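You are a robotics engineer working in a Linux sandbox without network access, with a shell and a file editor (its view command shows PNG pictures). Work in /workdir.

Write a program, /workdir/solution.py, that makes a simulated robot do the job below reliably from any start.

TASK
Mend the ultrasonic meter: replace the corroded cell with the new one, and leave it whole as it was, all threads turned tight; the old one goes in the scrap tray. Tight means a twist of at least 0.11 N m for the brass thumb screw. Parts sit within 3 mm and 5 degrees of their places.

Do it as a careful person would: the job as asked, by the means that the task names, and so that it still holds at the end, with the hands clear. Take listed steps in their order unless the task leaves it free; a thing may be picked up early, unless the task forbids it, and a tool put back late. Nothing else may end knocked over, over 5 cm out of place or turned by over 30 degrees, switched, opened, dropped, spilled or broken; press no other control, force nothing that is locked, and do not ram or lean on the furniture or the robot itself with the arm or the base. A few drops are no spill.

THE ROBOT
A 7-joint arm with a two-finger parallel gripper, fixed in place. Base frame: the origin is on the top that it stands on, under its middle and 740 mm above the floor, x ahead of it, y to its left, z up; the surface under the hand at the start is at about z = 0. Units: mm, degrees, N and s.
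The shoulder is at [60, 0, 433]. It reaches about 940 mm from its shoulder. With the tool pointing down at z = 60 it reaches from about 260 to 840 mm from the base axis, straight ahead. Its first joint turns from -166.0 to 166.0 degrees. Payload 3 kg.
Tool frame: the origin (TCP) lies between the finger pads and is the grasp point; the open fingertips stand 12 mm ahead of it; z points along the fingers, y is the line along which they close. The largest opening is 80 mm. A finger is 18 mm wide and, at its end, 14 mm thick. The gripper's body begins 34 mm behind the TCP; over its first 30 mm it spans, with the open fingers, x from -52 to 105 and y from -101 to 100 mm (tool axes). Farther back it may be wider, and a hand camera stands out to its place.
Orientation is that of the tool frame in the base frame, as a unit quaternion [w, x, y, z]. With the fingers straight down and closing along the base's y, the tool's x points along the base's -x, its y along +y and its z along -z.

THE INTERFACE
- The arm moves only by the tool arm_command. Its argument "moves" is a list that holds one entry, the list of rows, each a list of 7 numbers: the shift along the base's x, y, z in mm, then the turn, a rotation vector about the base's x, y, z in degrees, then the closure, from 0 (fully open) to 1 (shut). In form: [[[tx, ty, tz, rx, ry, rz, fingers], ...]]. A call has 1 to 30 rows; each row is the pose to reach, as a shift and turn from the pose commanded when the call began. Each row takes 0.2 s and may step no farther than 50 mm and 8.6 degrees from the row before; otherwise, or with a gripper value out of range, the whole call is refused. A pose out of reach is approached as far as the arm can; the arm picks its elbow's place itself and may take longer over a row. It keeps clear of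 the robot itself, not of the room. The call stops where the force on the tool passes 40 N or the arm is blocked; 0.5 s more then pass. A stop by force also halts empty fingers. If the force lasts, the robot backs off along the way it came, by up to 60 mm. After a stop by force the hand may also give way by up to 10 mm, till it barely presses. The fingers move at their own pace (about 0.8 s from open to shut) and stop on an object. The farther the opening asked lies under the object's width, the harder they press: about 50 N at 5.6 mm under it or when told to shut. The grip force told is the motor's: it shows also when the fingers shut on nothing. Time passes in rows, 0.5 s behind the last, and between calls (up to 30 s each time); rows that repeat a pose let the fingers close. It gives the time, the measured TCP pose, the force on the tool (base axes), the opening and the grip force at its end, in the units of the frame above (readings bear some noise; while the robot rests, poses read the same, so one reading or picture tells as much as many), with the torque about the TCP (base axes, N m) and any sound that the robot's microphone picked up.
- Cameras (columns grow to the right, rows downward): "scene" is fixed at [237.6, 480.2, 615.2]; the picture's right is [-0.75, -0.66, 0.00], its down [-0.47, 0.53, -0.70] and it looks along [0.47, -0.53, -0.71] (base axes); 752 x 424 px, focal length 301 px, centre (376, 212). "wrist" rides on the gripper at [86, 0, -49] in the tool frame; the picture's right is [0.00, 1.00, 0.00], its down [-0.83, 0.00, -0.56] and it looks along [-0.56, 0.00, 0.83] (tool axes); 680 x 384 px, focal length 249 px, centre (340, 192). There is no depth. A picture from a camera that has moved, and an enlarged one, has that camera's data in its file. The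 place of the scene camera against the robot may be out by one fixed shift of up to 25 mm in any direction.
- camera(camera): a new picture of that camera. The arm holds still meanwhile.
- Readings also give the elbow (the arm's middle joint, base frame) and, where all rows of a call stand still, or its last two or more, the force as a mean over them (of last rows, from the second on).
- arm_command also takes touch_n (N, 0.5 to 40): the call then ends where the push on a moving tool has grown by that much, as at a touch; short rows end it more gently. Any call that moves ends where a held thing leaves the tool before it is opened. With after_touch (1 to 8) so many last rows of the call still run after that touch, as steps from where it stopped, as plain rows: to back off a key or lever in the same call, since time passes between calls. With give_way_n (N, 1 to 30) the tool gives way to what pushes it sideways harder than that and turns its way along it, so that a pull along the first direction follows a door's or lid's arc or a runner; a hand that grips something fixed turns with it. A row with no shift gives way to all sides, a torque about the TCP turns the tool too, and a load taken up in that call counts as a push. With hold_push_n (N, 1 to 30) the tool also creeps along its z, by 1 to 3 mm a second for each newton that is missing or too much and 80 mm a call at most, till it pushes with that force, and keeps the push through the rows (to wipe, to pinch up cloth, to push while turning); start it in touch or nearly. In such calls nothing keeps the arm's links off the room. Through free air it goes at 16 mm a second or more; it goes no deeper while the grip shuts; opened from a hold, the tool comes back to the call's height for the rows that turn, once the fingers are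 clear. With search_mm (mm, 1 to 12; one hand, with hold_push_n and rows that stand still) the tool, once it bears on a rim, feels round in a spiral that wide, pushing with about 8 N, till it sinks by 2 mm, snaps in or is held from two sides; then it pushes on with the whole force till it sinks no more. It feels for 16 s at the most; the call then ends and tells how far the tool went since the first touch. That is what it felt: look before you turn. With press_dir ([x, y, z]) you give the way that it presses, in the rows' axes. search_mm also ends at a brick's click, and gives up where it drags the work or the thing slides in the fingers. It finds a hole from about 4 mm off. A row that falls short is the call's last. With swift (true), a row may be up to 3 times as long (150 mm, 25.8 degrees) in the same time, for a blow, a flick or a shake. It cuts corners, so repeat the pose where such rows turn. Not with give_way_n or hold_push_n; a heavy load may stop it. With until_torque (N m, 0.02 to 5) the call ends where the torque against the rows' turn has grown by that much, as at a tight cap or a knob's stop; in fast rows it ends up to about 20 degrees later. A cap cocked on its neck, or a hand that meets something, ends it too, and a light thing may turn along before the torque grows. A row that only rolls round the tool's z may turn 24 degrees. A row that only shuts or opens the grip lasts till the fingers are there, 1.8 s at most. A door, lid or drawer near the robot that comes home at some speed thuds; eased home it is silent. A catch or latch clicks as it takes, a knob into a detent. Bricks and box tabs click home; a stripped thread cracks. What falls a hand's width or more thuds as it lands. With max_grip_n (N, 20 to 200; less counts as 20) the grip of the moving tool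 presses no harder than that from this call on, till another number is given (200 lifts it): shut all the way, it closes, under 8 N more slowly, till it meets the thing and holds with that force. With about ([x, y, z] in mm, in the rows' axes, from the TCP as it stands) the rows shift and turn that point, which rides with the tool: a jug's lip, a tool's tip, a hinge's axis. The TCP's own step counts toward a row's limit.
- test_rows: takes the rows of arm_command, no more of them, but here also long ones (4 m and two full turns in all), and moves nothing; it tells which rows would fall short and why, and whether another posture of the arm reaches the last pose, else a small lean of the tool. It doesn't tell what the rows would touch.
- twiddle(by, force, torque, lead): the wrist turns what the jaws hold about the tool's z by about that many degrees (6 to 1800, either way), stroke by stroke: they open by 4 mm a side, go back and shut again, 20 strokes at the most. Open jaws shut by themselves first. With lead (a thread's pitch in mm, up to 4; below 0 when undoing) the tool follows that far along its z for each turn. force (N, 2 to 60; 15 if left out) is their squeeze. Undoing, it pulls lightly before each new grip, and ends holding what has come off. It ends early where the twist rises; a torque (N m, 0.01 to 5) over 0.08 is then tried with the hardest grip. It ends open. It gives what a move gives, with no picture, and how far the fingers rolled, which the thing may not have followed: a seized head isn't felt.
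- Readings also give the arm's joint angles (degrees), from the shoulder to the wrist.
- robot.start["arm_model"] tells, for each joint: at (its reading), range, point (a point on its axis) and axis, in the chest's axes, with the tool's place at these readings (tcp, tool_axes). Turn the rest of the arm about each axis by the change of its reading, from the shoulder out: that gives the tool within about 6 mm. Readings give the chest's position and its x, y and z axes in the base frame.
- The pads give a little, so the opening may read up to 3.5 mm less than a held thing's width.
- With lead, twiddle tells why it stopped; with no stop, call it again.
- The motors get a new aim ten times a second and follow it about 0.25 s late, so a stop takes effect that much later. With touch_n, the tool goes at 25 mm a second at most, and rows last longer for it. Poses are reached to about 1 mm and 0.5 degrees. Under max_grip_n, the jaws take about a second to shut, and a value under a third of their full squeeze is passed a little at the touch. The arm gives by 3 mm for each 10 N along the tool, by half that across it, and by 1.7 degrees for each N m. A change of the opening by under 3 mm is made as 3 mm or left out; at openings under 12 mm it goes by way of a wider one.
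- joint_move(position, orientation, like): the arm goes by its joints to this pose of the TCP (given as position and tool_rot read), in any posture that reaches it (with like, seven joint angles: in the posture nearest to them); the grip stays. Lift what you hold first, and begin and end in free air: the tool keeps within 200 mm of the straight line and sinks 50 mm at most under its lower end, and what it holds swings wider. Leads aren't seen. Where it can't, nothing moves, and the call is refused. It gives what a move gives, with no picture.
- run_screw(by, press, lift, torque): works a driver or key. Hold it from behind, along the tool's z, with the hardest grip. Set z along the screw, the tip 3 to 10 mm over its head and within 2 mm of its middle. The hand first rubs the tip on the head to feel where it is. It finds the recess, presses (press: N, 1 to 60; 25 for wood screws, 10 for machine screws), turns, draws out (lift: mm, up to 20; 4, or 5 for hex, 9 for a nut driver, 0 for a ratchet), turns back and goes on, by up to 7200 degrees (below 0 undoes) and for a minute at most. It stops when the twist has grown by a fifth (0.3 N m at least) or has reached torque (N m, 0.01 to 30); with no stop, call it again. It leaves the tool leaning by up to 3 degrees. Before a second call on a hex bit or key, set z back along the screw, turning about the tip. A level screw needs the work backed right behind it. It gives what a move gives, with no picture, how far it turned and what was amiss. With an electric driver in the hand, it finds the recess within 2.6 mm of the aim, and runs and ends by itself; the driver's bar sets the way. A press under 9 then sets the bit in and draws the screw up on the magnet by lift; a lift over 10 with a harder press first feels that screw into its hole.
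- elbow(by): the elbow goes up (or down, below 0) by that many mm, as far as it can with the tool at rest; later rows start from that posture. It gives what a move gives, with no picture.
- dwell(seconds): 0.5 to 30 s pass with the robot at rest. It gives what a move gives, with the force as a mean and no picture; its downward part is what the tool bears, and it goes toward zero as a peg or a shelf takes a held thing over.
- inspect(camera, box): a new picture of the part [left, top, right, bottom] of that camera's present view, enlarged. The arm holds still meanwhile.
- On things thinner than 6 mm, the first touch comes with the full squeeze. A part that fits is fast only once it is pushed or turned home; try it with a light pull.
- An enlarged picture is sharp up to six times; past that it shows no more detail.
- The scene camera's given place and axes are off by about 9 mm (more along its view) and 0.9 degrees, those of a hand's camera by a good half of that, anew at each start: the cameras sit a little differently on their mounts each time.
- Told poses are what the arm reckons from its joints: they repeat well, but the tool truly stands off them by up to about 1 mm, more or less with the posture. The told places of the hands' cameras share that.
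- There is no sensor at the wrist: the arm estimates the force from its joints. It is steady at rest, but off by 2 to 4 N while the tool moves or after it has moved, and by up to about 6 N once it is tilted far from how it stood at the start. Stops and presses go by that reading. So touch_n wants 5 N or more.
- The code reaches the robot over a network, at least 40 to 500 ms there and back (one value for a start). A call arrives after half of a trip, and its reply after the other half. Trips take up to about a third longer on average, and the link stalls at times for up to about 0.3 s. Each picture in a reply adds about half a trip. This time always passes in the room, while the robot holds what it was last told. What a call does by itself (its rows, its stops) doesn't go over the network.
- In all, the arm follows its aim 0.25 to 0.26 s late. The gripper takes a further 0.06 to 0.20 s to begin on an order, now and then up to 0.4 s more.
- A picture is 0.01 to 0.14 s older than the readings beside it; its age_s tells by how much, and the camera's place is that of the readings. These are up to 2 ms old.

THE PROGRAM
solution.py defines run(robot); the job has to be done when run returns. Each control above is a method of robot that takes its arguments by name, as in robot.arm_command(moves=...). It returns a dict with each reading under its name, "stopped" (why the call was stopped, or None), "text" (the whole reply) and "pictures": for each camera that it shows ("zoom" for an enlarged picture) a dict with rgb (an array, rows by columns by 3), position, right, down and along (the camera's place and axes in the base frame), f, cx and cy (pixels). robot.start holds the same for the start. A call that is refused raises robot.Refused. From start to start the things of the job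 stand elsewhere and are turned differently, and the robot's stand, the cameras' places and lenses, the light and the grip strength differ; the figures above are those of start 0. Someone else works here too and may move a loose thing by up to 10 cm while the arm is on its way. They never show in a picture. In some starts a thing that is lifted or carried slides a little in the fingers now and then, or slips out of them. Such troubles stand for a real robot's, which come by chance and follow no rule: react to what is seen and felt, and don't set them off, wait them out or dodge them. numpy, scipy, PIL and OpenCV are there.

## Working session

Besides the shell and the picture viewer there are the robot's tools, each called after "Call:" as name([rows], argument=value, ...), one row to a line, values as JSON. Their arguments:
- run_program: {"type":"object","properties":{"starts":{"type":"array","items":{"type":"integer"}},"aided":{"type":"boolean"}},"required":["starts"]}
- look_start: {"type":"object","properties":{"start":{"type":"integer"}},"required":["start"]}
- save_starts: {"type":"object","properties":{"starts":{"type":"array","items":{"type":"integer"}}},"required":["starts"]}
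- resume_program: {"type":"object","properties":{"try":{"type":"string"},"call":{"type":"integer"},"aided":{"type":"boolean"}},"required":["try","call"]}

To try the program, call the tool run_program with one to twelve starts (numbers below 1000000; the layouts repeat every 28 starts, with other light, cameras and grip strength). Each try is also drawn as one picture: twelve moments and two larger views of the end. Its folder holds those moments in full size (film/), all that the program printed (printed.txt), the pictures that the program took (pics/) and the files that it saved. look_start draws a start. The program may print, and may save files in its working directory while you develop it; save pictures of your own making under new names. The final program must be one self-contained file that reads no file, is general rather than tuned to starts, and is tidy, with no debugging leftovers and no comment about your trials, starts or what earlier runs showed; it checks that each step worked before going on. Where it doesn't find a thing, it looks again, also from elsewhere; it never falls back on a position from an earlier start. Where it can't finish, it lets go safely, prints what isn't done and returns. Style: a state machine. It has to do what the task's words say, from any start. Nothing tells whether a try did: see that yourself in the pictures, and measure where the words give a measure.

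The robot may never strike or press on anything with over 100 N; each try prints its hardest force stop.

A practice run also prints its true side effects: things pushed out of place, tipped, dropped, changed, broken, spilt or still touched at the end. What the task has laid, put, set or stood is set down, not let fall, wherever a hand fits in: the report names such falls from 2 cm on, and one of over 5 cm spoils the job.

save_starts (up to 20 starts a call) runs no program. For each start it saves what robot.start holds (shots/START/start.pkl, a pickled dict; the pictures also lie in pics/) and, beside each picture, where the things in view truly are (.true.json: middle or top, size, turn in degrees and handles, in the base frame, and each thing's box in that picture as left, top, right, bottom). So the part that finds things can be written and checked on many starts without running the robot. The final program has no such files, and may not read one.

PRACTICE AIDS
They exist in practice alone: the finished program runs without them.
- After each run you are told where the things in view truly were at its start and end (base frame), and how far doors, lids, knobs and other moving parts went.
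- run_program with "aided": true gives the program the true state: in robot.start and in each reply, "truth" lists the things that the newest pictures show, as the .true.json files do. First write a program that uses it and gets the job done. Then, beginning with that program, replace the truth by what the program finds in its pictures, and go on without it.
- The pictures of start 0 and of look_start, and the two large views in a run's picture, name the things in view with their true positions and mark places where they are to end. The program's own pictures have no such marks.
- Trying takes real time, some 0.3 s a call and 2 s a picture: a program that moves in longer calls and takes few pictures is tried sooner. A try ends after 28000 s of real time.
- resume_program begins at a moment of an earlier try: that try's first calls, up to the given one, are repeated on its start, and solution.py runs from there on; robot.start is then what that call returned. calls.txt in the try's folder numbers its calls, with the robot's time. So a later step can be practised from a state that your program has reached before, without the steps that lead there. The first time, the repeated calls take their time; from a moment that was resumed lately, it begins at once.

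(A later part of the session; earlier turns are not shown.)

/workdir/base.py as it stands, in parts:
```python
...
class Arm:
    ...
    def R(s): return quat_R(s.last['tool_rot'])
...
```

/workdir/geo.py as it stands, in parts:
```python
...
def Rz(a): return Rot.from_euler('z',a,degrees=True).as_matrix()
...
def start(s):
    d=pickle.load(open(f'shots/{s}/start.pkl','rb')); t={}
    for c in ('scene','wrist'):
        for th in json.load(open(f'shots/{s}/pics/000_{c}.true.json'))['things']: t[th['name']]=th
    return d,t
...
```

```bash
cd /workdir && cat src/b_view.py src/c_find.py && cat base.py geo.py t1.py
```

```text
# ---------------------------------------------------------------- pictures

def told_pose(picture):
    """The camera's pose as the robot tells it: x to the right, y down, z along the view."""
    left, _, right = np.linalg.svd(np.array([picture["right"], picture["down"], picture["along"]], float).T)
    pose = np.eye(4)
    pose[:3, :3], pose[:3, 3] = left @ right, picture["position"]
    return pose


def colour_cast(rgb):
    """The tint of the picture's grey things, as a gain for each channel."""
    pixels = rgb[::4, ::4].reshape(-1, 3).astype(float)
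    pixels = pixels[(pixels.min(1) > 35) & (pixels.max(1) < 245)]
    if len(pixels) < 50:
        return np.ones(3)
    return np.median(pixels / pixels.mean(1, keepdims=True), 0)


class View:
    """A picture with its camera. The blockers are (pose, box) pairs that may hide things in it."""

    def __init__(self, picture, mount_error=np.zeros(6), cast=None, blockers=()):
        self.told = told_pose(picture)
        self.pose = self.told @ motion(*mount_error)
        self.f = picture["f"]
        self.centre = np.array([picture["cx"], picture["cy"]]) - 0.5
        self.rgb = np.asarray(picture["rgb"])
        self.size = np.array(self.rgb.shape[1::-1])
        self.cast = colour_cast(self.rgb) if cast is None else cast
        self.colour = (self.rgb / self.cast).astype(np.float32)
        self.grey = self.colour.mean(2)
        self.blockers = list(blockers)

    def project(self, points, pose=None):
        pose = self.pose if pose is None else pose
        local = (np.asarray(points, float) - place(pose)) @ pose[:3, :3]
        return self.centre + self.f * local[..., :2] / np.maximum(local[..., 2:], 1.0)

    def ray(self, pixel):
        return unit(self.pose[:3, :3] @ np.append((np.asarray(pixel) - self.centre) / self.f, 1.0))

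    def on_plane(self, pixel, z):
        """Where the pixel's ray meets that height, or None."""
        ray = self.ray(pixel)
        return None if ray[2] > -0.1 else place(self.pose) + ray * (z - self.pose[2, 3]) / ray[2]

    def scale(self, point):
        """Pixels per mm at that point."""
        return self.f / max((point - place(self.pose)) @ self.pose[:3, 2], 1.0)

    def within(self, pixels, border=2.0):
        return ((pixels >= border) & (pixels <= self.size - 1 - border)).all(-1)

    def sees(self, points, blockers=()):
        seen = self.within(self.project(points))
        for pose, box in self.blockers + list(blockers):
            into = inverse(pose)
            seen &= ~hidden_by(box, apply(into, place(self.pose)), apply(into, points))
        return seen

    @staticmethod
    def sample(image, pixels):
        coordinates = [pixels[..., 1], pixels[..., 0]]
        if image.ndim == 2:
            return ndimage.map_coordinates(image, coordinates, order=1, mode="nearest")
        return np.stack([View.sample(image[..., i], pixels) for i in range(image.shape[2])], -1)

    def hue_map(self, name, blur=0.7):
        """How red, green or brass-coloured each pixel is; grey gives 0."""
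        r, g, b = cv2.split(cv2.GaussianBlur(self.colour, (0, 0), blur))
        total = r + g + b + 25.0
        if name == "red":
            return (r - g - np.abs(g - b)) / total
        if name == "green":
            return (g - np.maximum(r, b)) / total
        return (g - b - 0.8 * np.abs(0.78 * r - g)) / total


def blobs(mask, least_area, close=0):
    """The pixels (column, row) of each patch of a mask, the largest first."""
    mask = mask.astype(np.uint8)
    joined = cv2.morphologyEx(mask, cv2.MORPH_CLOSE, np.ones((close, close), np.uint8)) if close > 1 else mask
    _, labels, stats, _ = cv2.connectedComponentsWithStats(joined)
    found = []
    for label in np.argsort(-stats[1:, cv2.CC_STAT_AREA]) + 1:
        x, y, w, h, area = stats[label]
        if area < least_area:
            break
        rows, columns = np.nonzero(labels[y:y + h, x:x + w] == label)
        found.append(np.stack([columns + x, rows + y], 1).astype(float))
    return found


def crossing(rays):
    """The point nearest to some (origin, direction) rays, and by how much it misses them."""
    across = [np.eye(3) - np.outer(direction, direction) for _, direction in rays]
    point = np.linalg.lstsq(sum(across), sum(m @ origin for m, (origin, _) in zip(across, rays)), rcond=None)[0]
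    return point, max(np.linalg.norm(m @ (point - origin)) for m, (origin, _) in zip(across, rays))


def trace(view, points, tangents, reach, dark_line=False):
    """Look across a predicted outline, up to reach mm to each side, for its edge or dark line.

    Gives the pixels found, the normals in the picture, and which points gave a result.
    """
    pixels = view.project(points)
    along = unit(view.project(points + 0.1 * tangents) - pixels + 1e-12)
    normals = along[:, ::-1] * (-1, 1)
    scale = view.scale(points.mean(0))
    half = int(np.clip(reach * scale, 3, 60)) + 2
    offsets = np.arange(-half, half + 0.1, 0.5)
    spread = np.linspace(-1, 1, 5) * np.clip(0.7 * scale, 1.0, 4.0)
    probes = (pixels[:, None, None] + offsets[:, None, None] * normals[:, None, None]
              + spread[:, None] * along[:, None, None])
    if dark_line:
        profile = view.sample(view.grey, probes).mean(2)
        width = 2 * np.clip(0.45 * scale, 1.0, 3.0)
        strength = ndimage.gaussian_filter1d(profile, width, 1, order=2, mode="nearest") * width ** 2
    else:
        profile = view.sample(view.colour, probes).mean(2)
        slope = ndimage.gaussian_filter1d(profile, 2.2, 1, order=1, mode="nearest")
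        strength = np.linalg.norm(slope, axis=2) * 2.2
    peaks = (strength[:, 1:-1] >= strength[:, :-2]) & (strength[:, 1:-1] > strength[:, 2:])
    merit = np.sqrt(np.maximum(strength[:, 1:-1], 0)) * np.exp(-0.7 * (offsets[1:-1] / half) ** 2) * peaks
    best, each = merit.argmax(1) + 1, np.arange(len(points))
    before, at, after = (strength[each, best + i] for i in (-1, 0, 1))
    offset = offsets[best] + 0.25 * (before - after) / np.minimum(before - 2 * at + after, -1e-6)
    found = pixels + np.clip(offset, -half, half)[:, None] * normals
    return found, normals, (merit.max(1) > 0) & (at > 3.0) & view.within(found, 3)


def fit_outline(views, outline, pose, slack, reaches, dark_line=False):
    """Move a pose, by about the six values of slack, until its outline lies on the pictures' edges.

    outline(view, pose) gives the visible points and their tangents in the thing's own frame.
    Returns the pose and the share of the outline that was found where it should be.
    """
    slack, change, share = np.array(slack, float), np.zeros(6), 0.0
    for reach in reaches:
        now, matches, wanted = pose @ motion(*change), [], 0
        for view in views:
            points, tangents = outline(view, now)
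            if len(points) < 4:
                continue
            found, normals, good = trace(view, apply(now, points), tangents @ now[:3, :3].T, reach, dark_line)
            tolerance = max(0.15 * reach * view.scale(place(now)), 0.5)
            matches.append((view, points[good], found[good], normals[good], tolerance))
            wanted += len(points)
        if sum(len(match[1]) for match in matches) < 8:
            return now, 0.0

        def misses(values):
            moved = pose @ motion(*values)
            return np.concatenate([((view.project(apply(moved, points)) - found) * normals).sum(1) / tolerance
                                   for view, points, found, normals, tolerance in matches])

        def cost(values):
            miss = misses(values)
            return np.concatenate([np.sign(miss) * np.sqrt(np.log1p(miss ** 2)), values / slack])

        change = least_squares(cost, change, x_scale=slack, max_nfev=25).x
        share = float((np.abs(misses(change)) < 2.5).sum() / wanted)
    return pose @ motion(*change), share


def fit_hulls(parts, pose, slack):
    """Move a pose until bodies fill patches of pixels. parts holds (view, body's points, pixels).

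    Returns the pose and the typical miss in mm.
    """
    directions = ring(0, 1, 32)[:, 1:]
    slack, terms = np.array(slack, float), []
    for view, points, pixels in parts:
        extent = pixels @ directions.T
        uncut = view.within(pixels[extent.argmax(0)])
        terms.append((view, points, directions[uncut], extent.max(0)[uncut] + 0.5, view.scale(place(pose))))

    def misses(values):
        moved = pose @ motion(*values)
        return np.concatenate([((view.project(apply(moved, points)) @ ways.T).max(0) - extent) / scale
                               for view, points, ways, extent, scale in terms])

    def cost(values):
        miss = misses(values) / 0.7
        return np.concatenate([np.sign(miss) * np.sqrt(2 * np.sqrt(1 + miss ** 2) - 2), values / slack])

    change = least_squares(cost, np.zeros(6), x_scale=slack, max_nfev=40).x
    miss = np.abs(misses(change))
    return pose @ motion(*change), float(np.percentile(miss, 70)) if len(miss) > 8 else np.inf


# ---------------------------------------------------------------- finding the meter

def meter_pattern():
    """Points on and round the shut meter, each with its brightness from 0 to 1."""
    top = DECK_Z + COVER_HEIGHT
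    groups = [(grid((-24, -12, 0, 12, 24), (-15, 0, 15), [top]), 1.0),
              (grid((-50, 50), (-17, 17), [top]), 1.0),
              (grid((-46, -30, -14), (34, 48, 62), [LCD_Z + 0.5]), 0.9),
              (grid((6, 21, 36), (42, 53), [LCD_Z + 0.5]), 0.7),
              (grid((-92, 92), (0, 16, 32, 48), [12]), 0.2),
              (grid((-75, 75), (-18, 66), [12]), 0.2),
              (grid((-45, -22, 0, 22, 45), (-24.5, 68.5), [68]), 0.0),
              (grid((-57.5, 57.5), (-12, 10, 32, 54), [68]), 0.0),
              (grid((-125, 125), (-20, 25, 70), [0]), 0.5),
              (grid((-70, 0, 70), (-55, 100), [0]), 0.5)]
    return np.vstack([points for points, _ in groups]), np.concatenate([np.full(len(p), v) for p, v in groups])


def brass_spots(view, z):
    """The middles of brass patches that could be screw heads at that height, as (pixel, point)."""
    spots = []
    for pixels in blobs(view.hue_map("brass") > 0.075, 3, close=3)[:60]:
        pixel = (pixels.min(0) + pixels.max(0)) / 2
        point = view.on_plane(pixel, z)
        if point is not None and 40 < len(pixels) / view.scale(point) ** 2 < 900:
            spots.append((pixel, point))
    return spots


def find_meter(view):
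    """Rough poses of the meter as (score, pose), the likeliest first."""
    points, shades = meter_pattern()
    head_z = DECK_Z + COVER_HEIGHT + 9
    brightness = np.log(cv2.GaussianBlur(view.grey, (0, 0), 0.8) + 12)
    brass = cv2.dilate(view.hue_map("brass"), np.ones((3, 3), np.uint8))
    solids = [METER_BODY, (*COVER_BOX[:4], DECK_Z, DECK_Z + COVER_HEIGHT - 0.5)]
    results = []
    for _, head in brass_spots(view, head_z):
        if not 250 < np.linalg.norm(head[:2] - SHOULDER) < 850:
            continue
        poses = np.array([level(head[0], head[1], 0, yaw) @ motion(x=end * SCREW_X)
                          for yaw in range(0, 360, 3) for end in (-1, 1)])
        turns, origins = poses[:, :3, :3], poses[:, None, :3, 3]
        eyes = (place(view.pose) - origins) @ turns
        world = points @ turns.transpose(0, 2, 1) + origins
        pixels = view.project(world)
        seen = view.sees(world)
        for box in solids:
            seen &= ~hidden_by(box, eyes, points)
        count = np.maximum(seen.sum(1, keepdims=True), 1)
        values = view.sample(brightness, pixels)
        a = (values - (values * seen).sum(1, keepdims=True) / count) * seen
        b = (shades - (shades * seen).sum(1, keepdims=True) / count) * seen
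        match = (a * b).sum(1) / np.sqrt((a * a).sum(1) * (b * b).sum(1) + 1e-6)
        heads = view.project(grid((-SCREW_X, SCREW_X), [0], [head_z]) @ turns.transpose(0, 2, 1) + origins)
        both = np.where(view.within(heads), np.clip(view.sample(brass, heads) / 0.1, 0, 1), 0.3).min(1)
        score = match * np.minimum(count[:, 0] / 40, 1) + 0.3 * both
        results.append((float(score.max()), poses[score.argmax()]))
    return sorted(results, key=lambda result: -result[0])


def lcd_outline(view, pose):
    x0, x1, y0, y1 = LCD
    long_sides = grid(np.linspace(x0 + 4, x1 - 4, 12), (y0, y1), [LCD_Z])
    short_sides = grid((x0, x1), np.linspace(y0 + 3.5, y1 - 3.5, 8), [LCD_Z])
    points = np.vstack([long_sides, short_sides])
    tangents = np.repeat([[1.0, 0, 0], [0, 1.0, 0]], [len(long_sides), len(short_sides)], 0)
    seen = view.sees(apply(pose, points))
    return points[seen], tangents[seen]


def match_lcd(view, meter, span, yaws):
    """Slide the meter's pose, by up to span mm and the given turns, until its LCD fits the picture."""
    x0, x1, y0, y1 = LCD
    step, rim = 0.5, 3.0
    xs, ys = np.arange(x0 - rim, x1 + rim, step), np.arange(y0 - rim, y1 + rim, step)
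    outside = np.maximum.outer(np.maximum(y0 - ys, ys - y1), np.maximum(x0 - xs, xs - x1))
    template = np.where(np.abs(outside) < 0.6, 0.0, np.where(outside < 0, 0.7, 1.0)).astype(np.float32)
    template = cv2.GaussianBlur(template, (0, 0), 1.2)
    pad = int(span / step)
    wide_x, wide_y = np.meshgrid(*(v[0] + step * np.arange(-pad, len(v) + pad) for v in (xs, ys)))
    plane = np.stack([wide_x, wide_y, np.full(wide_x.shape, LCD_Z)], -1)
    middle = motion((x0 + x1) / 2, (y0 + y1) / 2)
    best = (-1.0, meter)
    for yaw in yaws:
        pose = meter @ middle @ motion(rz=yaw) @ inverse(middle)
        patch = cv2.GaussianBlur(view.sample(view.grey, view.project(apply(pose, plane))), (0, 0), 1.0)
        _, score, _, (column, row) = cv2.minMaxLoc(cv2.matchTemplate(patch, template, cv2.TM_CCOEFF_NORMED))
        if score > best[0]:
            best = (score, pose @ motion((column - pad) * step, (row - pad) * step))
    return best[1]


def calibrate(sightings, meter):
    """Solve for the camera's mount error and the meter's pose from (view, fitted meter pose) pairs.

    Each view may also be off by a little of its own, as the arm's reckoning is.
    """
    traces = []
    for view, pose in sightings:
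        points, tangents = lcd_outline(view, pose)
        found, normals, good = trace(view, apply(pose, points), tangents @ pose[:3, :3].T, 0.8, dark_line=True)
        traces.append((view, points[good], found[good], normals[good]))
    arm_slack = np.tile([0.35] * 3 + [0.06] * 3, len(traces))

    def meter_at(values):
        return level(*(place(meter)[:2] + values[6:8]), values[8], yaw_of(meter) + values[9])

    def cost(values):
        mount, pose = motion(*values[:6]), meter_at(values)
        terms = [values[:6] / [5, 5, 7, 0.7, 0.7, 0.7], values[8:9] / 0.3, values[10:] / arm_slack]
        for (view, points, found, normals), own in zip(traces, values[10:].reshape(-1, 6)):
            pixels = view.project(apply(pose, points), view.told @ motion(*own) @ mount)
            miss = ((pixels - found) * normals).sum(1) / 0.5
            terms.append(np.sign(miss) * np.sqrt(2 * np.sqrt(1 + miss ** 2) - 2))
        return np.concatenate(terms)

    values = least_squares(cost, np.zeros(10 + len(arm_slack)), max_nfev=60).x
    return values[:6], meter_at(values), float(np.abs(values[10:] / arm_slack).max())


# ---------------------------------------------------------------- finding the loose things

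def find_leaflet(views, meter):
    """The pose of the middle of the leaflet's foot, with y toward its back, or None."""
    half = LEAFLET_WIDTH / 2
    slope = unit(np.array([0, LEAFLET_LEAN, LEAFLET_HEIGHT]))
    foot = grid(np.linspace(-half + 8, half - 8, 28), [0], [0])
    rise = np.linspace(15, 150, 7)[:, None] * slope
    edge = np.vstack([foot, rise + (half, 0, 0), rise - (half, 0, 0)])
    inward = np.vstack([np.tile(slope * 1.3, (len(foot), 1)), np.repeat([[-1, 0, 0], [1, 0, 0]], len(rise), 0)])
    outward = -inward * (1, 1.7, 0)
    images = [np.log(cv2.GaussianBlur(view.grey, (0, 0), 0.8) + 12) for view in views]
    solids = [(meter, (*METER_BODY[:5], 125))]

    def scores(guesses):
        poses = np.array([meter @ level(x, y, 0, yaw) for x, y, yaw in guesses])
        inner, outer = ((edge + 4.5 * way) @ poses[:, :3, :3].transpose(0, 2, 1) + poses[:, None, :3, 3]
                        for way in (inward, outward))
        total, count = np.zeros(inner.shape[:2]), np.zeros(inner.shape[:2])
        for view, image in zip(views, images):
            seen = view.sees(inner, solids)
            step = view.sample(image, view.project(inner)) - view.sample(image, view.project(outer))
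            total += np.clip(step / 0.25, -0.5, 1) * seen
            count += seen
        return (total / np.maximum(count, 1)).mean(1)

    def best_of(xs, ys, yaws):
        guesses = grid(xs, ys, yaws)
        score = np.concatenate([scores(part) for part in np.array_split(guesses, len(guesses) // 1500 + 1)])
        return guesses[score.argmax()], score.max()

    (x, y, yaw), _ = best_of(range(-240, 241, 120), range(90, 380, 4), np.arange(-24, 24.1, 1.5))
    shifts = np.arange(-160, 161, 4)
    score, x, y, yaw = max((s, *guess) for guess, s in (
        best_of([x + shift], y + shift * np.tan(np.radians(yaw)) + np.arange(-6, 7, 2), yaw + np.arange(-2, 2.1, 0.5))
        for shift in shifts))
    return meter @ level(x, y, 0, yaw) if score > 0.4 else None


def shows_leaflet(view, pixel, leaflet):
    """Whether that pixel looks at the leaflet's face, where cells and screws are drawn."""
    if leaflet is None:
        return False
    eye, ray = apply(inverse(leaflet), place(view.pose)), view.ray(pixel) @ leaflet[:3, :3]
    normal = np.array([0, -LEAFLET_HEIGHT, LEAFLET_LEAN])
    if ray @ normal >= 0:
        return False
    x, _, z = eye - ray * (eye @ normal) / (ray @ normal)
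    return abs(x) < LEAFLET_WIDTH / 2 + 5 and 12 < z < LEAFLET_HEIGHT + 15


def tray_body():
    corners = [(sx * (TRAY_LENGTH / 2 - inset), sy * (TRAY_WIDTH / 2 - inset), z)
               for inset, z in ((14, TRAY_HEIGHT - 1), (20, 1)) for sx in (-1, 1) for sy in (-1, 1)]
    return np.vstack([ring(0, 14, 16)[:, [1, 2, 0]] + corner for corner in corners])


def find_tray(view):
    """Poses of tray-shaped red patches as (miss in mm, pose), the best first."""
    results = []
    for pixels in blobs(view.hue_map("red") > 0.09, 150, close=5)[:4]:
        hull = cv2.convexHull(pixels.astype(np.float32))[:, 0]
        rim = [view.on_plane(pixel, TRAY_HEIGHT * 0.7) for pixel in hull]
        if any(point is None for point in rim):
            continue
        (x, y), sides, angle = cv2.minAreaRect(np.array(rim, np.float32)[:, :2])
        if min(sides) > 50 and 90 < max(sides) < 230:
            fits = [fit_hulls([(view, tray_body(), pixels)], level(x, y, 0, angle + turn), (50, 50, .01, .01, .01, 30))
                    for turn in (0, 90)]
            results.append(min(fits, key=lambda fit: fit[1])[::-1])
    return sorted(results, key=lambda result: result[0])

import numpy as np, cv2, json, pickle
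from scipy.spatial.transform import Rotation as Rot

def quat_R(q): return Rot.from_quat([q[1],q[2],q[3],q[0]]).as_matrix()
def Rz(a): return Rot.from_euler('z',a,degrees=True).as_matrix()
DOWN=np.diag([-1.,1,-1])
def tool(yaw,pitch=0,roll=0):
    return Rz(yaw)@Rot.from_euler('y',pitch,degrees=True).as_matrix()@Rot.from_euler('x',roll,degrees=True).as_matrix()@DOWN
class Arm:
    def __init__(s,robot):
        s.r=robot; s.last=robot.start; s.g=1-robot.start['grip_width']/80; s.g=max(0,s.g)
        if robot.start['gripper_force']>5: s.g=1
    @property
    def p(s): return np.array(s.last['position'],float)
    @property
    def R(s): return quat_R(s.last['tool_rot'])
    def show(s,tag=''):
        l=s.last
        print(tag,'t',l['time'],'p',l['position'],'q',l['tool_rot'],'F',l['wrist_force'],'T',l['wrist_torque'],'w',l['grip_width'],l['gripper_force'],'stop',l['stopped'],'J',l.get('joint angles'))
    def cmd(s,rows,**k):
        s.last=s.r.arm_command(moves=[[list(map(float,r)) for r in rows]],**k); s.g=rows[-1][6]; return s.last
    def go(s,p,R=None,g=None,step=40,hold=1,**k):
        g=s.g if g is None else g
        for it in range(4):
            d=np.array(p,float)-s.p
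            rv=np.zeros(3) if R is None else Rot.from_matrix(R@s.R.T).as_rotvec(degrees=True)
            n=max(1,int(np.ceil(max(np.linalg.norm(d)/step,np.linalg.norm(rv)/8))))
            m=min(n,29)
            rows=[[*(d*i/n),*(rv*i/n),g] for i in range(1,m+1)]
            rows+=[rows[-1]]*hold
            s.cmd(rows,**k)
            if m==n or s.last['stopped']: break
        return s.last
    def grip(s,g,**k):
        return s.cmd([[0,0,0,0,0,0,g]],**k)
def truth(d):
    return d.get('truth')
def tr(d,names=('screw','cover','cell')):
    print('   ',' | '.join(f"{t['name'][-8:]} {t.get('centre',t.get('top'))} {t['yaw']} {t.get('tilt')}" for t in d.get('truth',[]) if any(n in t['name'] for n in names)))
def sh(a,tag=''):
    l=a.last; print(tag,l['time'],l['position'],'F',l['wrist_force'],'T',l['wrist_torque'],'w',l['grip_width'],(l['stopped'] or '')[:70], l.get('sound',''))
def tail(r): print('  ',r['text'].split('chest axes')[1].split('\n',1)[1:])
import numpy as np, cv2, pickle, json
from scipy.optimize import least_squares
from scipy.spatial.transform import Rotation as Rot
from scipy import ndimage as ndi
def Rz(a): return Rot.from_euler('z',a,degrees=True).as_matrix()
def rv(w): return Rot.from_rotvec(np.radians(w)).as_matrix()
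class Cam:
    def __init__(s,p,rgb=None):
        s.c0=np.array(p['position'],float); A=np.array([p['right'],p['down'],p['along']],float).T
        u,_,vt=np.linalg.svd(A); s.R0=u@vt; s.f=p['f']; s.cx=p['cx']-.5; s.cy=p['cy']-.5
        s.rgb=p['rgb'] if rgb is None else rgb; s.g=s.rgb.astype(np.float32).mean(2); s.set(np.zeros(6))
    def set(s,e,n=np.zeros(6)):
        s.c=s.c0+s.R0@e[:3]+n[:3]; s.R=rv(n[3:])@s.R0@rv(e[3:]); return s
    def proj(s,P):
        v=(np.asarray(P,float)-s.c)@s.R; return np.stack([s.cx+s.f*v[...,0]/v[...,2],s.cy+s.f*v[...,1]/v[...,2]],-1)
    def ray(s,u,v): return s.R@np.array([(u-s.cx)/s.f,(v-s.cy)/s.f,1])
    def back(s,u,v,z):
        d=s.ray(u,v); return s.c+d*(z-s.c[2])/d[2]
def load(f):
    return Cam(json.load(open(f[:-4]+'.json')),cv2.imread(f)[:,:,::-1].copy())
def tri(obs):
    A=np.zeros((3,3));b=np.zeros(3)
    for c,u,v in obs:
        d=c.ray(u,v);d/=np.linalg.norm(d);M=np.eye(3)-np.outer(d,d);A+=M;b+=M@c.c
    return np.linalg.solve(A,b)
def measure(cam,A,B,L,kind,n=12):
    t=np.linspace(.12,.88,n); P=A+np.outer(t,B-A); p=cam.proj(P); d=p[-1]-p[0]; d/=np.linalg.norm(d); nn=np.array([-d[1],d[0]])
    o=np.arange(-L,L+.01,.5); k=np.arange(-3,4)
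    q=p[:,None,None]+o[None,:,None,None]*nn+k[None,None,:,None]*d
    pr=ndi.map_coordinates(cam.g,[q[...,1],q[...,0]],order=1,cval=np.nan).mean(2)
    s=ndi.gaussian_filter1d(pr,2.5,axis=1,order=2,mode='nearest') if kind=='line' else np.abs(ndi.gaussian_filter1d(pr,2,axis=1,order=1,mode='nearest'))
    out=[]
    for i in range(n):
        if np.isnan(s[i]).any(): continue
        j=s[i].argmax()
        if 0<j<len(o)-1 and s[i,j]>(0.3 if kind=='line' else 1.5):
            a,b,c=s[i,j-1:j+2]; out.append((t[i],p[i]+(o[j]+.25*(a-c)/(a-2*b+c))*nn,nn))
    return out
def start(s):
    d=pickle.load(open(f'shots/{s}/start.pkl','rb')); t={}
    for c in ('scene','wrist'):
        for th in json.load(open(f'shots/{s}/pics/000_{c}.true.json'))['things']: t[th['name']]=th
    return d,t
def orth(c,T,z,x0,x1,y0,y1,s):
    X,Y=np.meshgrid(np.arange(x0,x1,1/s),np.arange(y1,y0,-1/s)); P=T(np.stack([X.ravel(),Y.ravel(),np.full(X.size,z)],1)); p=c.proj(P); p[((P-c.c)@c.R)[:,2]<1]=-99; p=p.reshape(*X.shape,2).astype(np.float32)
    return cv2.remap(c.rgb,p[...,0],p[...,1],cv2.INTER_LINEAR)
import time,pickle,json
exec(''.join(open(f'src/{n}.py').read() for n in ('a_geom','b_view','c_find')))
from geo import start
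for s in range(28):
    d,t=start(s); cv=t['white battery cover']; o=f'{s:2d}'
    for c in ('scene','wrist'):
        t0=time.time(); v=View(d['pictures'][c]); r=find_meter(v)
        o+=f' | {c} '
        good=[x for x in r if np.linalg.norm(place(x[1])[:2]-cv['centre'][:2])<50 and abs(wrap(yaw_of(x[1])-cv['yaw']))<20]
        bad=[x for x in r if not any(x is g for g in good)]
        o+=(f"{good[0][0]:.2f} d{np.linalg.norm(place(good[0][1])[:2]-cv['centre'][:2]):3.0f} a{wrap(yaw_of(good[0][1])-cv['yaw']):3.0f}" if good else '  --          ')+f" bad {bad[0][0] if bad else 0:.2f} {time.time()-t0:.1f}s"
    print(o)
```

View /workdir/start0/pics/000_scene.png

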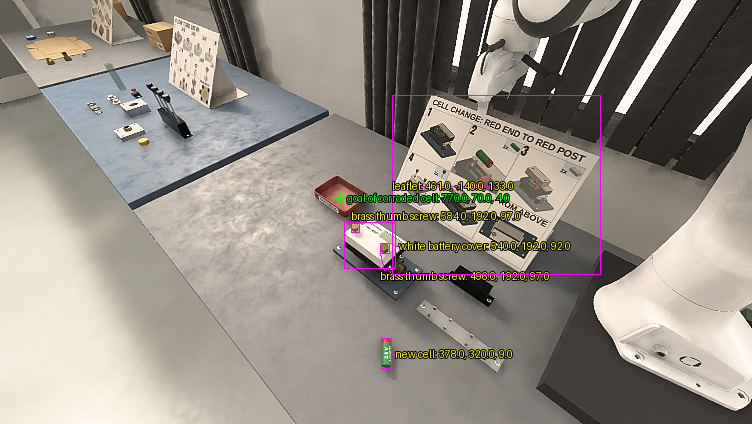

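View /workdir/start0/pics/000_wrist.png

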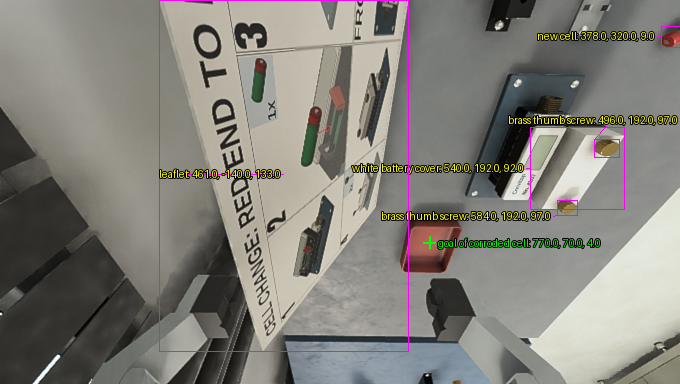

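```bash
cd /workdir && cat tab.py; python3 - <<'E'
import json,numpy as np
from geo import *
d,t=start(0)
for k,v in t.items(): print(k,v)
print(d.keys()); print(d['arm_model'])
for s in range(28):
    d,t=start(s); cv=t['white battery cover']; c=np.array(cv['centre'][:2]); R=Rz(-cv['yaw'])[:2,:2]
    o=f"{s:2d} M({c[0]:.0f},{c[1]:.0f}) y{cv['yaw']:.0f} hand{np.round(d['position']).astype(int)}"
    for k,v in t.items():
        if any(n in k for n in ('new','tray','leaf')):
            p=np.array(v.get('centre',v.get('top')));q=R@(p[:2]-c)
            o+=f" | {k[:9]} b({p[0]:.0f},{p[1]:.0f},{p[2]:.0f}) m({q[0]:.0f},{q[1]:.0f}) y{(v['yaw']-cv['yaw']+180)%360-180:.0f}"
    print(o)
E
```

```text
import pickle, json, numpy as np, cv2
ims=[];ws=[]
for s in range(28):
    d=pickle.load(open(f'shots/{s}/start.pkl','rb'))
    t={}
    for c in ('scene','wrist'):
        for th in json.load(open(f'shots/{s}/pics/000_{c}.true.json'))['things']:
            k=(th['name'],tuple(th.get('centre',th.get('top'))))
            t[k]=th
    print(s,d['position'],d['tool_rot'],'cam',d['pictures']['scene']['position'],d['pictures']['scene']['f'],d['pictures']['wrist']['f'])
    for k,th in t.items(): print('    ',k,th['size'],th['yaw'])
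    ims.append(d['pictures']['scene']['rgb']); ws.append(d['pictures']['wrist']['rgb'])
for j in range(0,28,6):
    a=ims[j:j+6]
    while len(a)<6:a.append(np.zeros_like(a[0]))
    cv2.imwrite(f'pics/sc{j}.png',np.vstack([np.hstack(a[i:i+2]) for i in (0,2,4)])[:,:,::-1])
white battery cover {'name': 'white battery cover', 'centre': [540.0, 192.0, 92.0], 'size': [111.0, 45.0, 28.0], 'yaw': 180.0, 'tilt': 0, 'foot_top_z': [78.0, 106.0], 'box': [530, 127, 624, 209]}
new cell {'name': 'new cell', 'centre': [378.0, 320.0, 9.0], 'size': [50.0, 18.0, 18.0], 'yaw': -49.0, 'tilt': 0, 'foot_top_z': [0.0, 18.0], 'box': [661, 26, 680, 47]}
brass thumb screw {'name': 'brass thumb screw', 'centre': [496.0, 192.0, 97.0], 'size': [18.0, 18.0, 48.0], 'yaw': -180.0, 'tilt': 0, 'foot_top_z': [73.0, 121.0], 'box': [594, 139, 619, 157]}
scrap tray {'name': 'scrap tray', 'top': [770.0, 70.0, 4.0], 'size': [124.0, 84.0], 'yaw': 0.0}
leaflet {'name': 'leaflet', 'centre': [461.0, -140.0, 133.0], 'size': [420.0, 193.0, 265.0], 'yaw': 178.0, 'tilt': 0, 'foot_top_z': [0.0, 265.0], 'box': [159, 0, 408, 351]}
dict_keys(['stopped', 'text', 'time', 'position', 'tool_rot', 'wrist_force', 'wrist_torque', 'grip_width', 'gripper_force', 'joint angles', 'elbow', 'chest position', 'chest axes', 'pictures', 'arm_model'])
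{'at': [11.42, -14.09, -28.38, 148.04, -9.47, 44.93, -9.53], 'range': [[-164.0, 164.0], [-99.0, 99.0], [-164.0, 164.0], [6.0, 174.0], [-164.0, 164.0], [-33.0, 179.0], [-209.0, 119.0]], 'point': [[60.0, 0.0, 0.0], [60.0, 0.0, 0.0], [-15.4, -15.2, 306.5], [61.4, -39.7, 324.2], [383.0, -107.3, 109.1], [383.0, -107.3, 109.1], [469.5, -121.8, 1.9]], 'axis': [[0.0, 0.0, 1.0], [-0.198, 0.9802, 0.0], [-0.2386, -0.0482, 0.9699], [0.2777, 0.9537, 0.1157], [0.6951, -0.1163, -0.7095], [0.1648, 0.9863, -0.0002], [-0.0022, 0.0001, -1.0]], 'slides': [False, False, False, False, False, False, False], 'tcp': [469.3, -121.7, -98.1], 'tool_axes': [[-1.0, -0.0008, 0.0022], [-0.0008, 1.0, 0.0001], [-0.0022, 0.0001, -1.0]]}
 0 M(540,192) y180 hand[ 469 -122  335] | new cell b(378,320,9) m(162,-128) y131 | scrap tra b(770,70,4) m(-230,122) y-180 | leaflet b(461,-140,133) m(79,332) y-2
 1 M(540,292) y180 hand[466  88 302] | new cell b(358,452,9) m(182,-160) y-31 | scrap tra b(770,170,15) m(-230,122) y0 | leaflet b(514,-52,133) m(26,344) y4
 2 M(540,292) y180 hand[310 361 331] | new cell b(341,415,9) m(199,-123) y74 | scrap tra b(770,170,4) m(-230,122) y-180
 3 M(490,192) y180 hand[486 278 314] | new cell b(326,258,9) m(164,-66) y-166 | scrap tra b(720,70,15) m(-230,122) y0
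 4 M(458,235) y-135 hand[510 230 299] | new cell b(250,278,9) m(117,-177) y-111 | scrap tra b(707,311,15) m(-230,122) y0 | leaflet b(703,11,133) m(-15,332) y-4
 5 M(440,292) y180 hand[147 464 372] | new cell b(250,325,11) m(190,-33) y62 | scrap tra b(670,170,4) m(-230,122) y-180
 6 M(105,588) y-135 hand[408 358 389] | new cell b(4,472,13) m(153,11) y151 | scrap tra b(354,664,4) m(-230,122) y-180 | leaflet b(409,417,133) m(-94,336) y4
 7 M(105,588) y-135 hand[104 412 282] | new cell b(111,457,9) m(88,97) y-11 | scrap tra b(354,664,15) m(-230,122) y0 | leaflet b(232,378,133) m(59,238) y4
 8 M(518,-104) y135 hand[ 465 -282  333] | new cell b(369,-46,9) m(146,64) y52 | scrap tra b(594,-353,15) m(-230,122) y0 | leaflet b(330,-374,133) m(-58,324) y-8
 9 M(490,292) y180 hand[257 461 390] | new cell b(310,410,9) m(180,-118) y170 | scrap tra b(720,170,4) m(-230,122) y-180
10 M(490,342) y180 hand[489  39 338] | new cell b(331,400,9) m(159,-58) y34 | scrap tra b(720,220,15) m(-230,122) y0 | leaflet b(616,12,133) m(-126,330) y-3
11 M(158,490) y-90 hand[253 401 331] | new cell b(184,333,12) m(157,26) y63 | scrap tra b(280,720,4) m(-230,122) y-180 | leaflet b(475,431,133) m(59,317) y9
12 M(588,-104) y135 hand[ 307 -463  288] | new cell b(507,23,11) m(147,-33) y-129 | scrap tra b(665,-353,4) m(-231,122) y-180 | leaflet b(441,-408,133) m(-111,319) y-7
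13 M(458,305) y-135 hand[459 321 344] | new cell b(284,197,9) m(199,-47) y-131 | scrap tra b(707,382,15) m(-231,122) y0 | leaflet b(581,24,133) m(112,286) y8
14 M(158,490) y-90 hand[ 15 415 361] | new cell b(64,401,9) m(89,-94) y111 | scrap tra b(280,720,4) m(-230,122) y-180
15 M(211,482) y-135 hand[284 386 360] | new cell b(44,313,13) m(238,1) y178 | scrap tra b(460,559,15) m(-231,122) y0 | leaflet b(411,208,133) m(52,335) y-1
16 M(490,342) y180 hand[424 236 384] | new cell b(360,445,9) m(130,-103) y-174 | scrap tra b(720,220,4) m(-230,122) y-180 | leaflet b(614,-19,133) m(-124,361) y1
17 M(320,402) y45 hand[136 380 346] | new cell b(386,543,9) m(146,53) y59 | scrap tra b(371,316,15) m(-25,-97) y-171 | leaflet b(121,619,133) m(13,294) y-3
18 M(208,440) y-90 hand[476 295 298] | new cell b(340,328,9) m(112,132) y-75 | scrap tra b(330,670,4) m(-230,122) y-180 | leaflet b(495,499,133) m(-59,287) y0
19 M(540,342) y180 hand[444 215 357] | new cell b(467,517,9) m(73,-175) y77 | scrap tra b(770,220,4) m(-230,122) y-180 | leaflet b(433,50,133) m(107,292) y-14
20 M(540,242) y180 hand[489 -73 376] | new cell b(408,41,9) m(132,201) y176 | scrap tra b(770,120,4) m(-230,122) y-180 | leaflet b(514,-116,133) m(26,358) y-3
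21 M(540,242) y180 hand[513 176 336] | new cell b(437,338,9) m(103,-96) y-16 | scrap tra b(770,120,15) m(-230,122) y0 | leaflet b(635,-67,133) m(-95,309) y4
22 M(342,-540) y90 hand[ 230 -487  364] | new cell b(347,-392,13) m(148,-5) y178 | scrap tra b(220,-770,4) m(-230,122) y-180 | leaflet b(18,-486,133) m(54,324) y0
23 M(490,342) y180 hand[ 62 433 347] | new cell b(290,459,9) m(200,-117) y95 | scrap tra b(556,439,4) m(-66,-97) y170
24 M(246,518) y-135 hand[241 484 315] | new cell b(317,670,9) m(-158,-57) y-179 | scrap tra b(495,594,15) m(-230,122) y0 | leaflet b(375,227,133) m(115,297) y-3
25 M(540,242) y180 hand[233 430 338] | new cell b(400,177,9) m(140,65) y-135 | scrap tra b(770,120,4) m(-230,122) y-180
26 M(588,-175) y135 hand[ 387 -276  356] | new cell b(419,32,11) m(266,-27) y122 | scrap tra b(665,-424,4) m(-231,122) y-180 | leaflet b(311,-308,133) m(102,290) y3
27 M(540,242) y180 hand[485 -26 283] | new cell b(386,216,12) m(154,26) y-85 | scrap tra b(770,120,15) m(-230,122) y0 | leaflet b(590,-79,133) m(-50,321) y6
```

```bash
cd /workdir && ls runs; ls runs/008_start0/pics runs/009_start0/pics runs/010_start0/pics runs/011_start0/pics | grep -v json; cat mont.py
```

```text
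002_start1
004_start0
005_start0
006_start0
007_start0
008_start0
009_start0
010_start0
011_start0
012_start0
013_start0
013_start1
013_start2
013_start3
014_start0
015_start0
runs/008_start0/pics:
057_zoom.png
060_zoom.png
063_zoom.png
065_zoom.png
069_zoom.png
072_wrist.png
073_zoom.png
075_zoom.png
077_zoom.png

runs/009_start0/pics:
079_zoom.png
084_zoom.png
086_zoom.png
088_zoom.png
096_zoom.png
101_wrist.png
104_wrist.png
106_zoom.png
108_zoom.png

runs/010_start0/pics:
110_zoom.png
115_zoom.png
120_zoom.png
123_zoom.png
137_zoom.png
141_zoom.png

runs/011_start0/pics:
142_zoom.png
148_zoom.png
152_zoom.png
164_zoom.png
168_wrist.png
172_wrist.png
175_wrist.png
178_wrist.png
import sys, cv2, numpy as np
out=sys.argv[1]; cols=int(sys.argv[2]); ims=[cv2.imread(f) for f in sys.argv[3:]]
h=max(i.shape[0] for i in ims); w=max(i.shape[1] for i in ims)
o=np.zeros((h*((len(ims)+cols-1)//cols),w*cols,3),np.uint8)
for k,(i,f) in enumerate(zip(ims,sys.argv[3:])):
    i=i.copy(); cv2.putText(i,f.split('/')[-1][:-4],(4,14),0,0.5,(0,255,255),1)
    o[k//cols*h:k//cols*h+i.shape[0],k%cols*w:k%cols*w+i.shape[1]]=i
cv2.imwrite(out,o)
```

```bash
cd /workdir && python3 mont.py pics/m1.png 3 runs/008_start0/pics/*.png && python3 mont.py pics/m2.png 3 runs/009_start0/pics/*.png && python3 mont.py pics/m3.png 3 runs/011_start0/pics/*.png
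```

```text
(no output)
```

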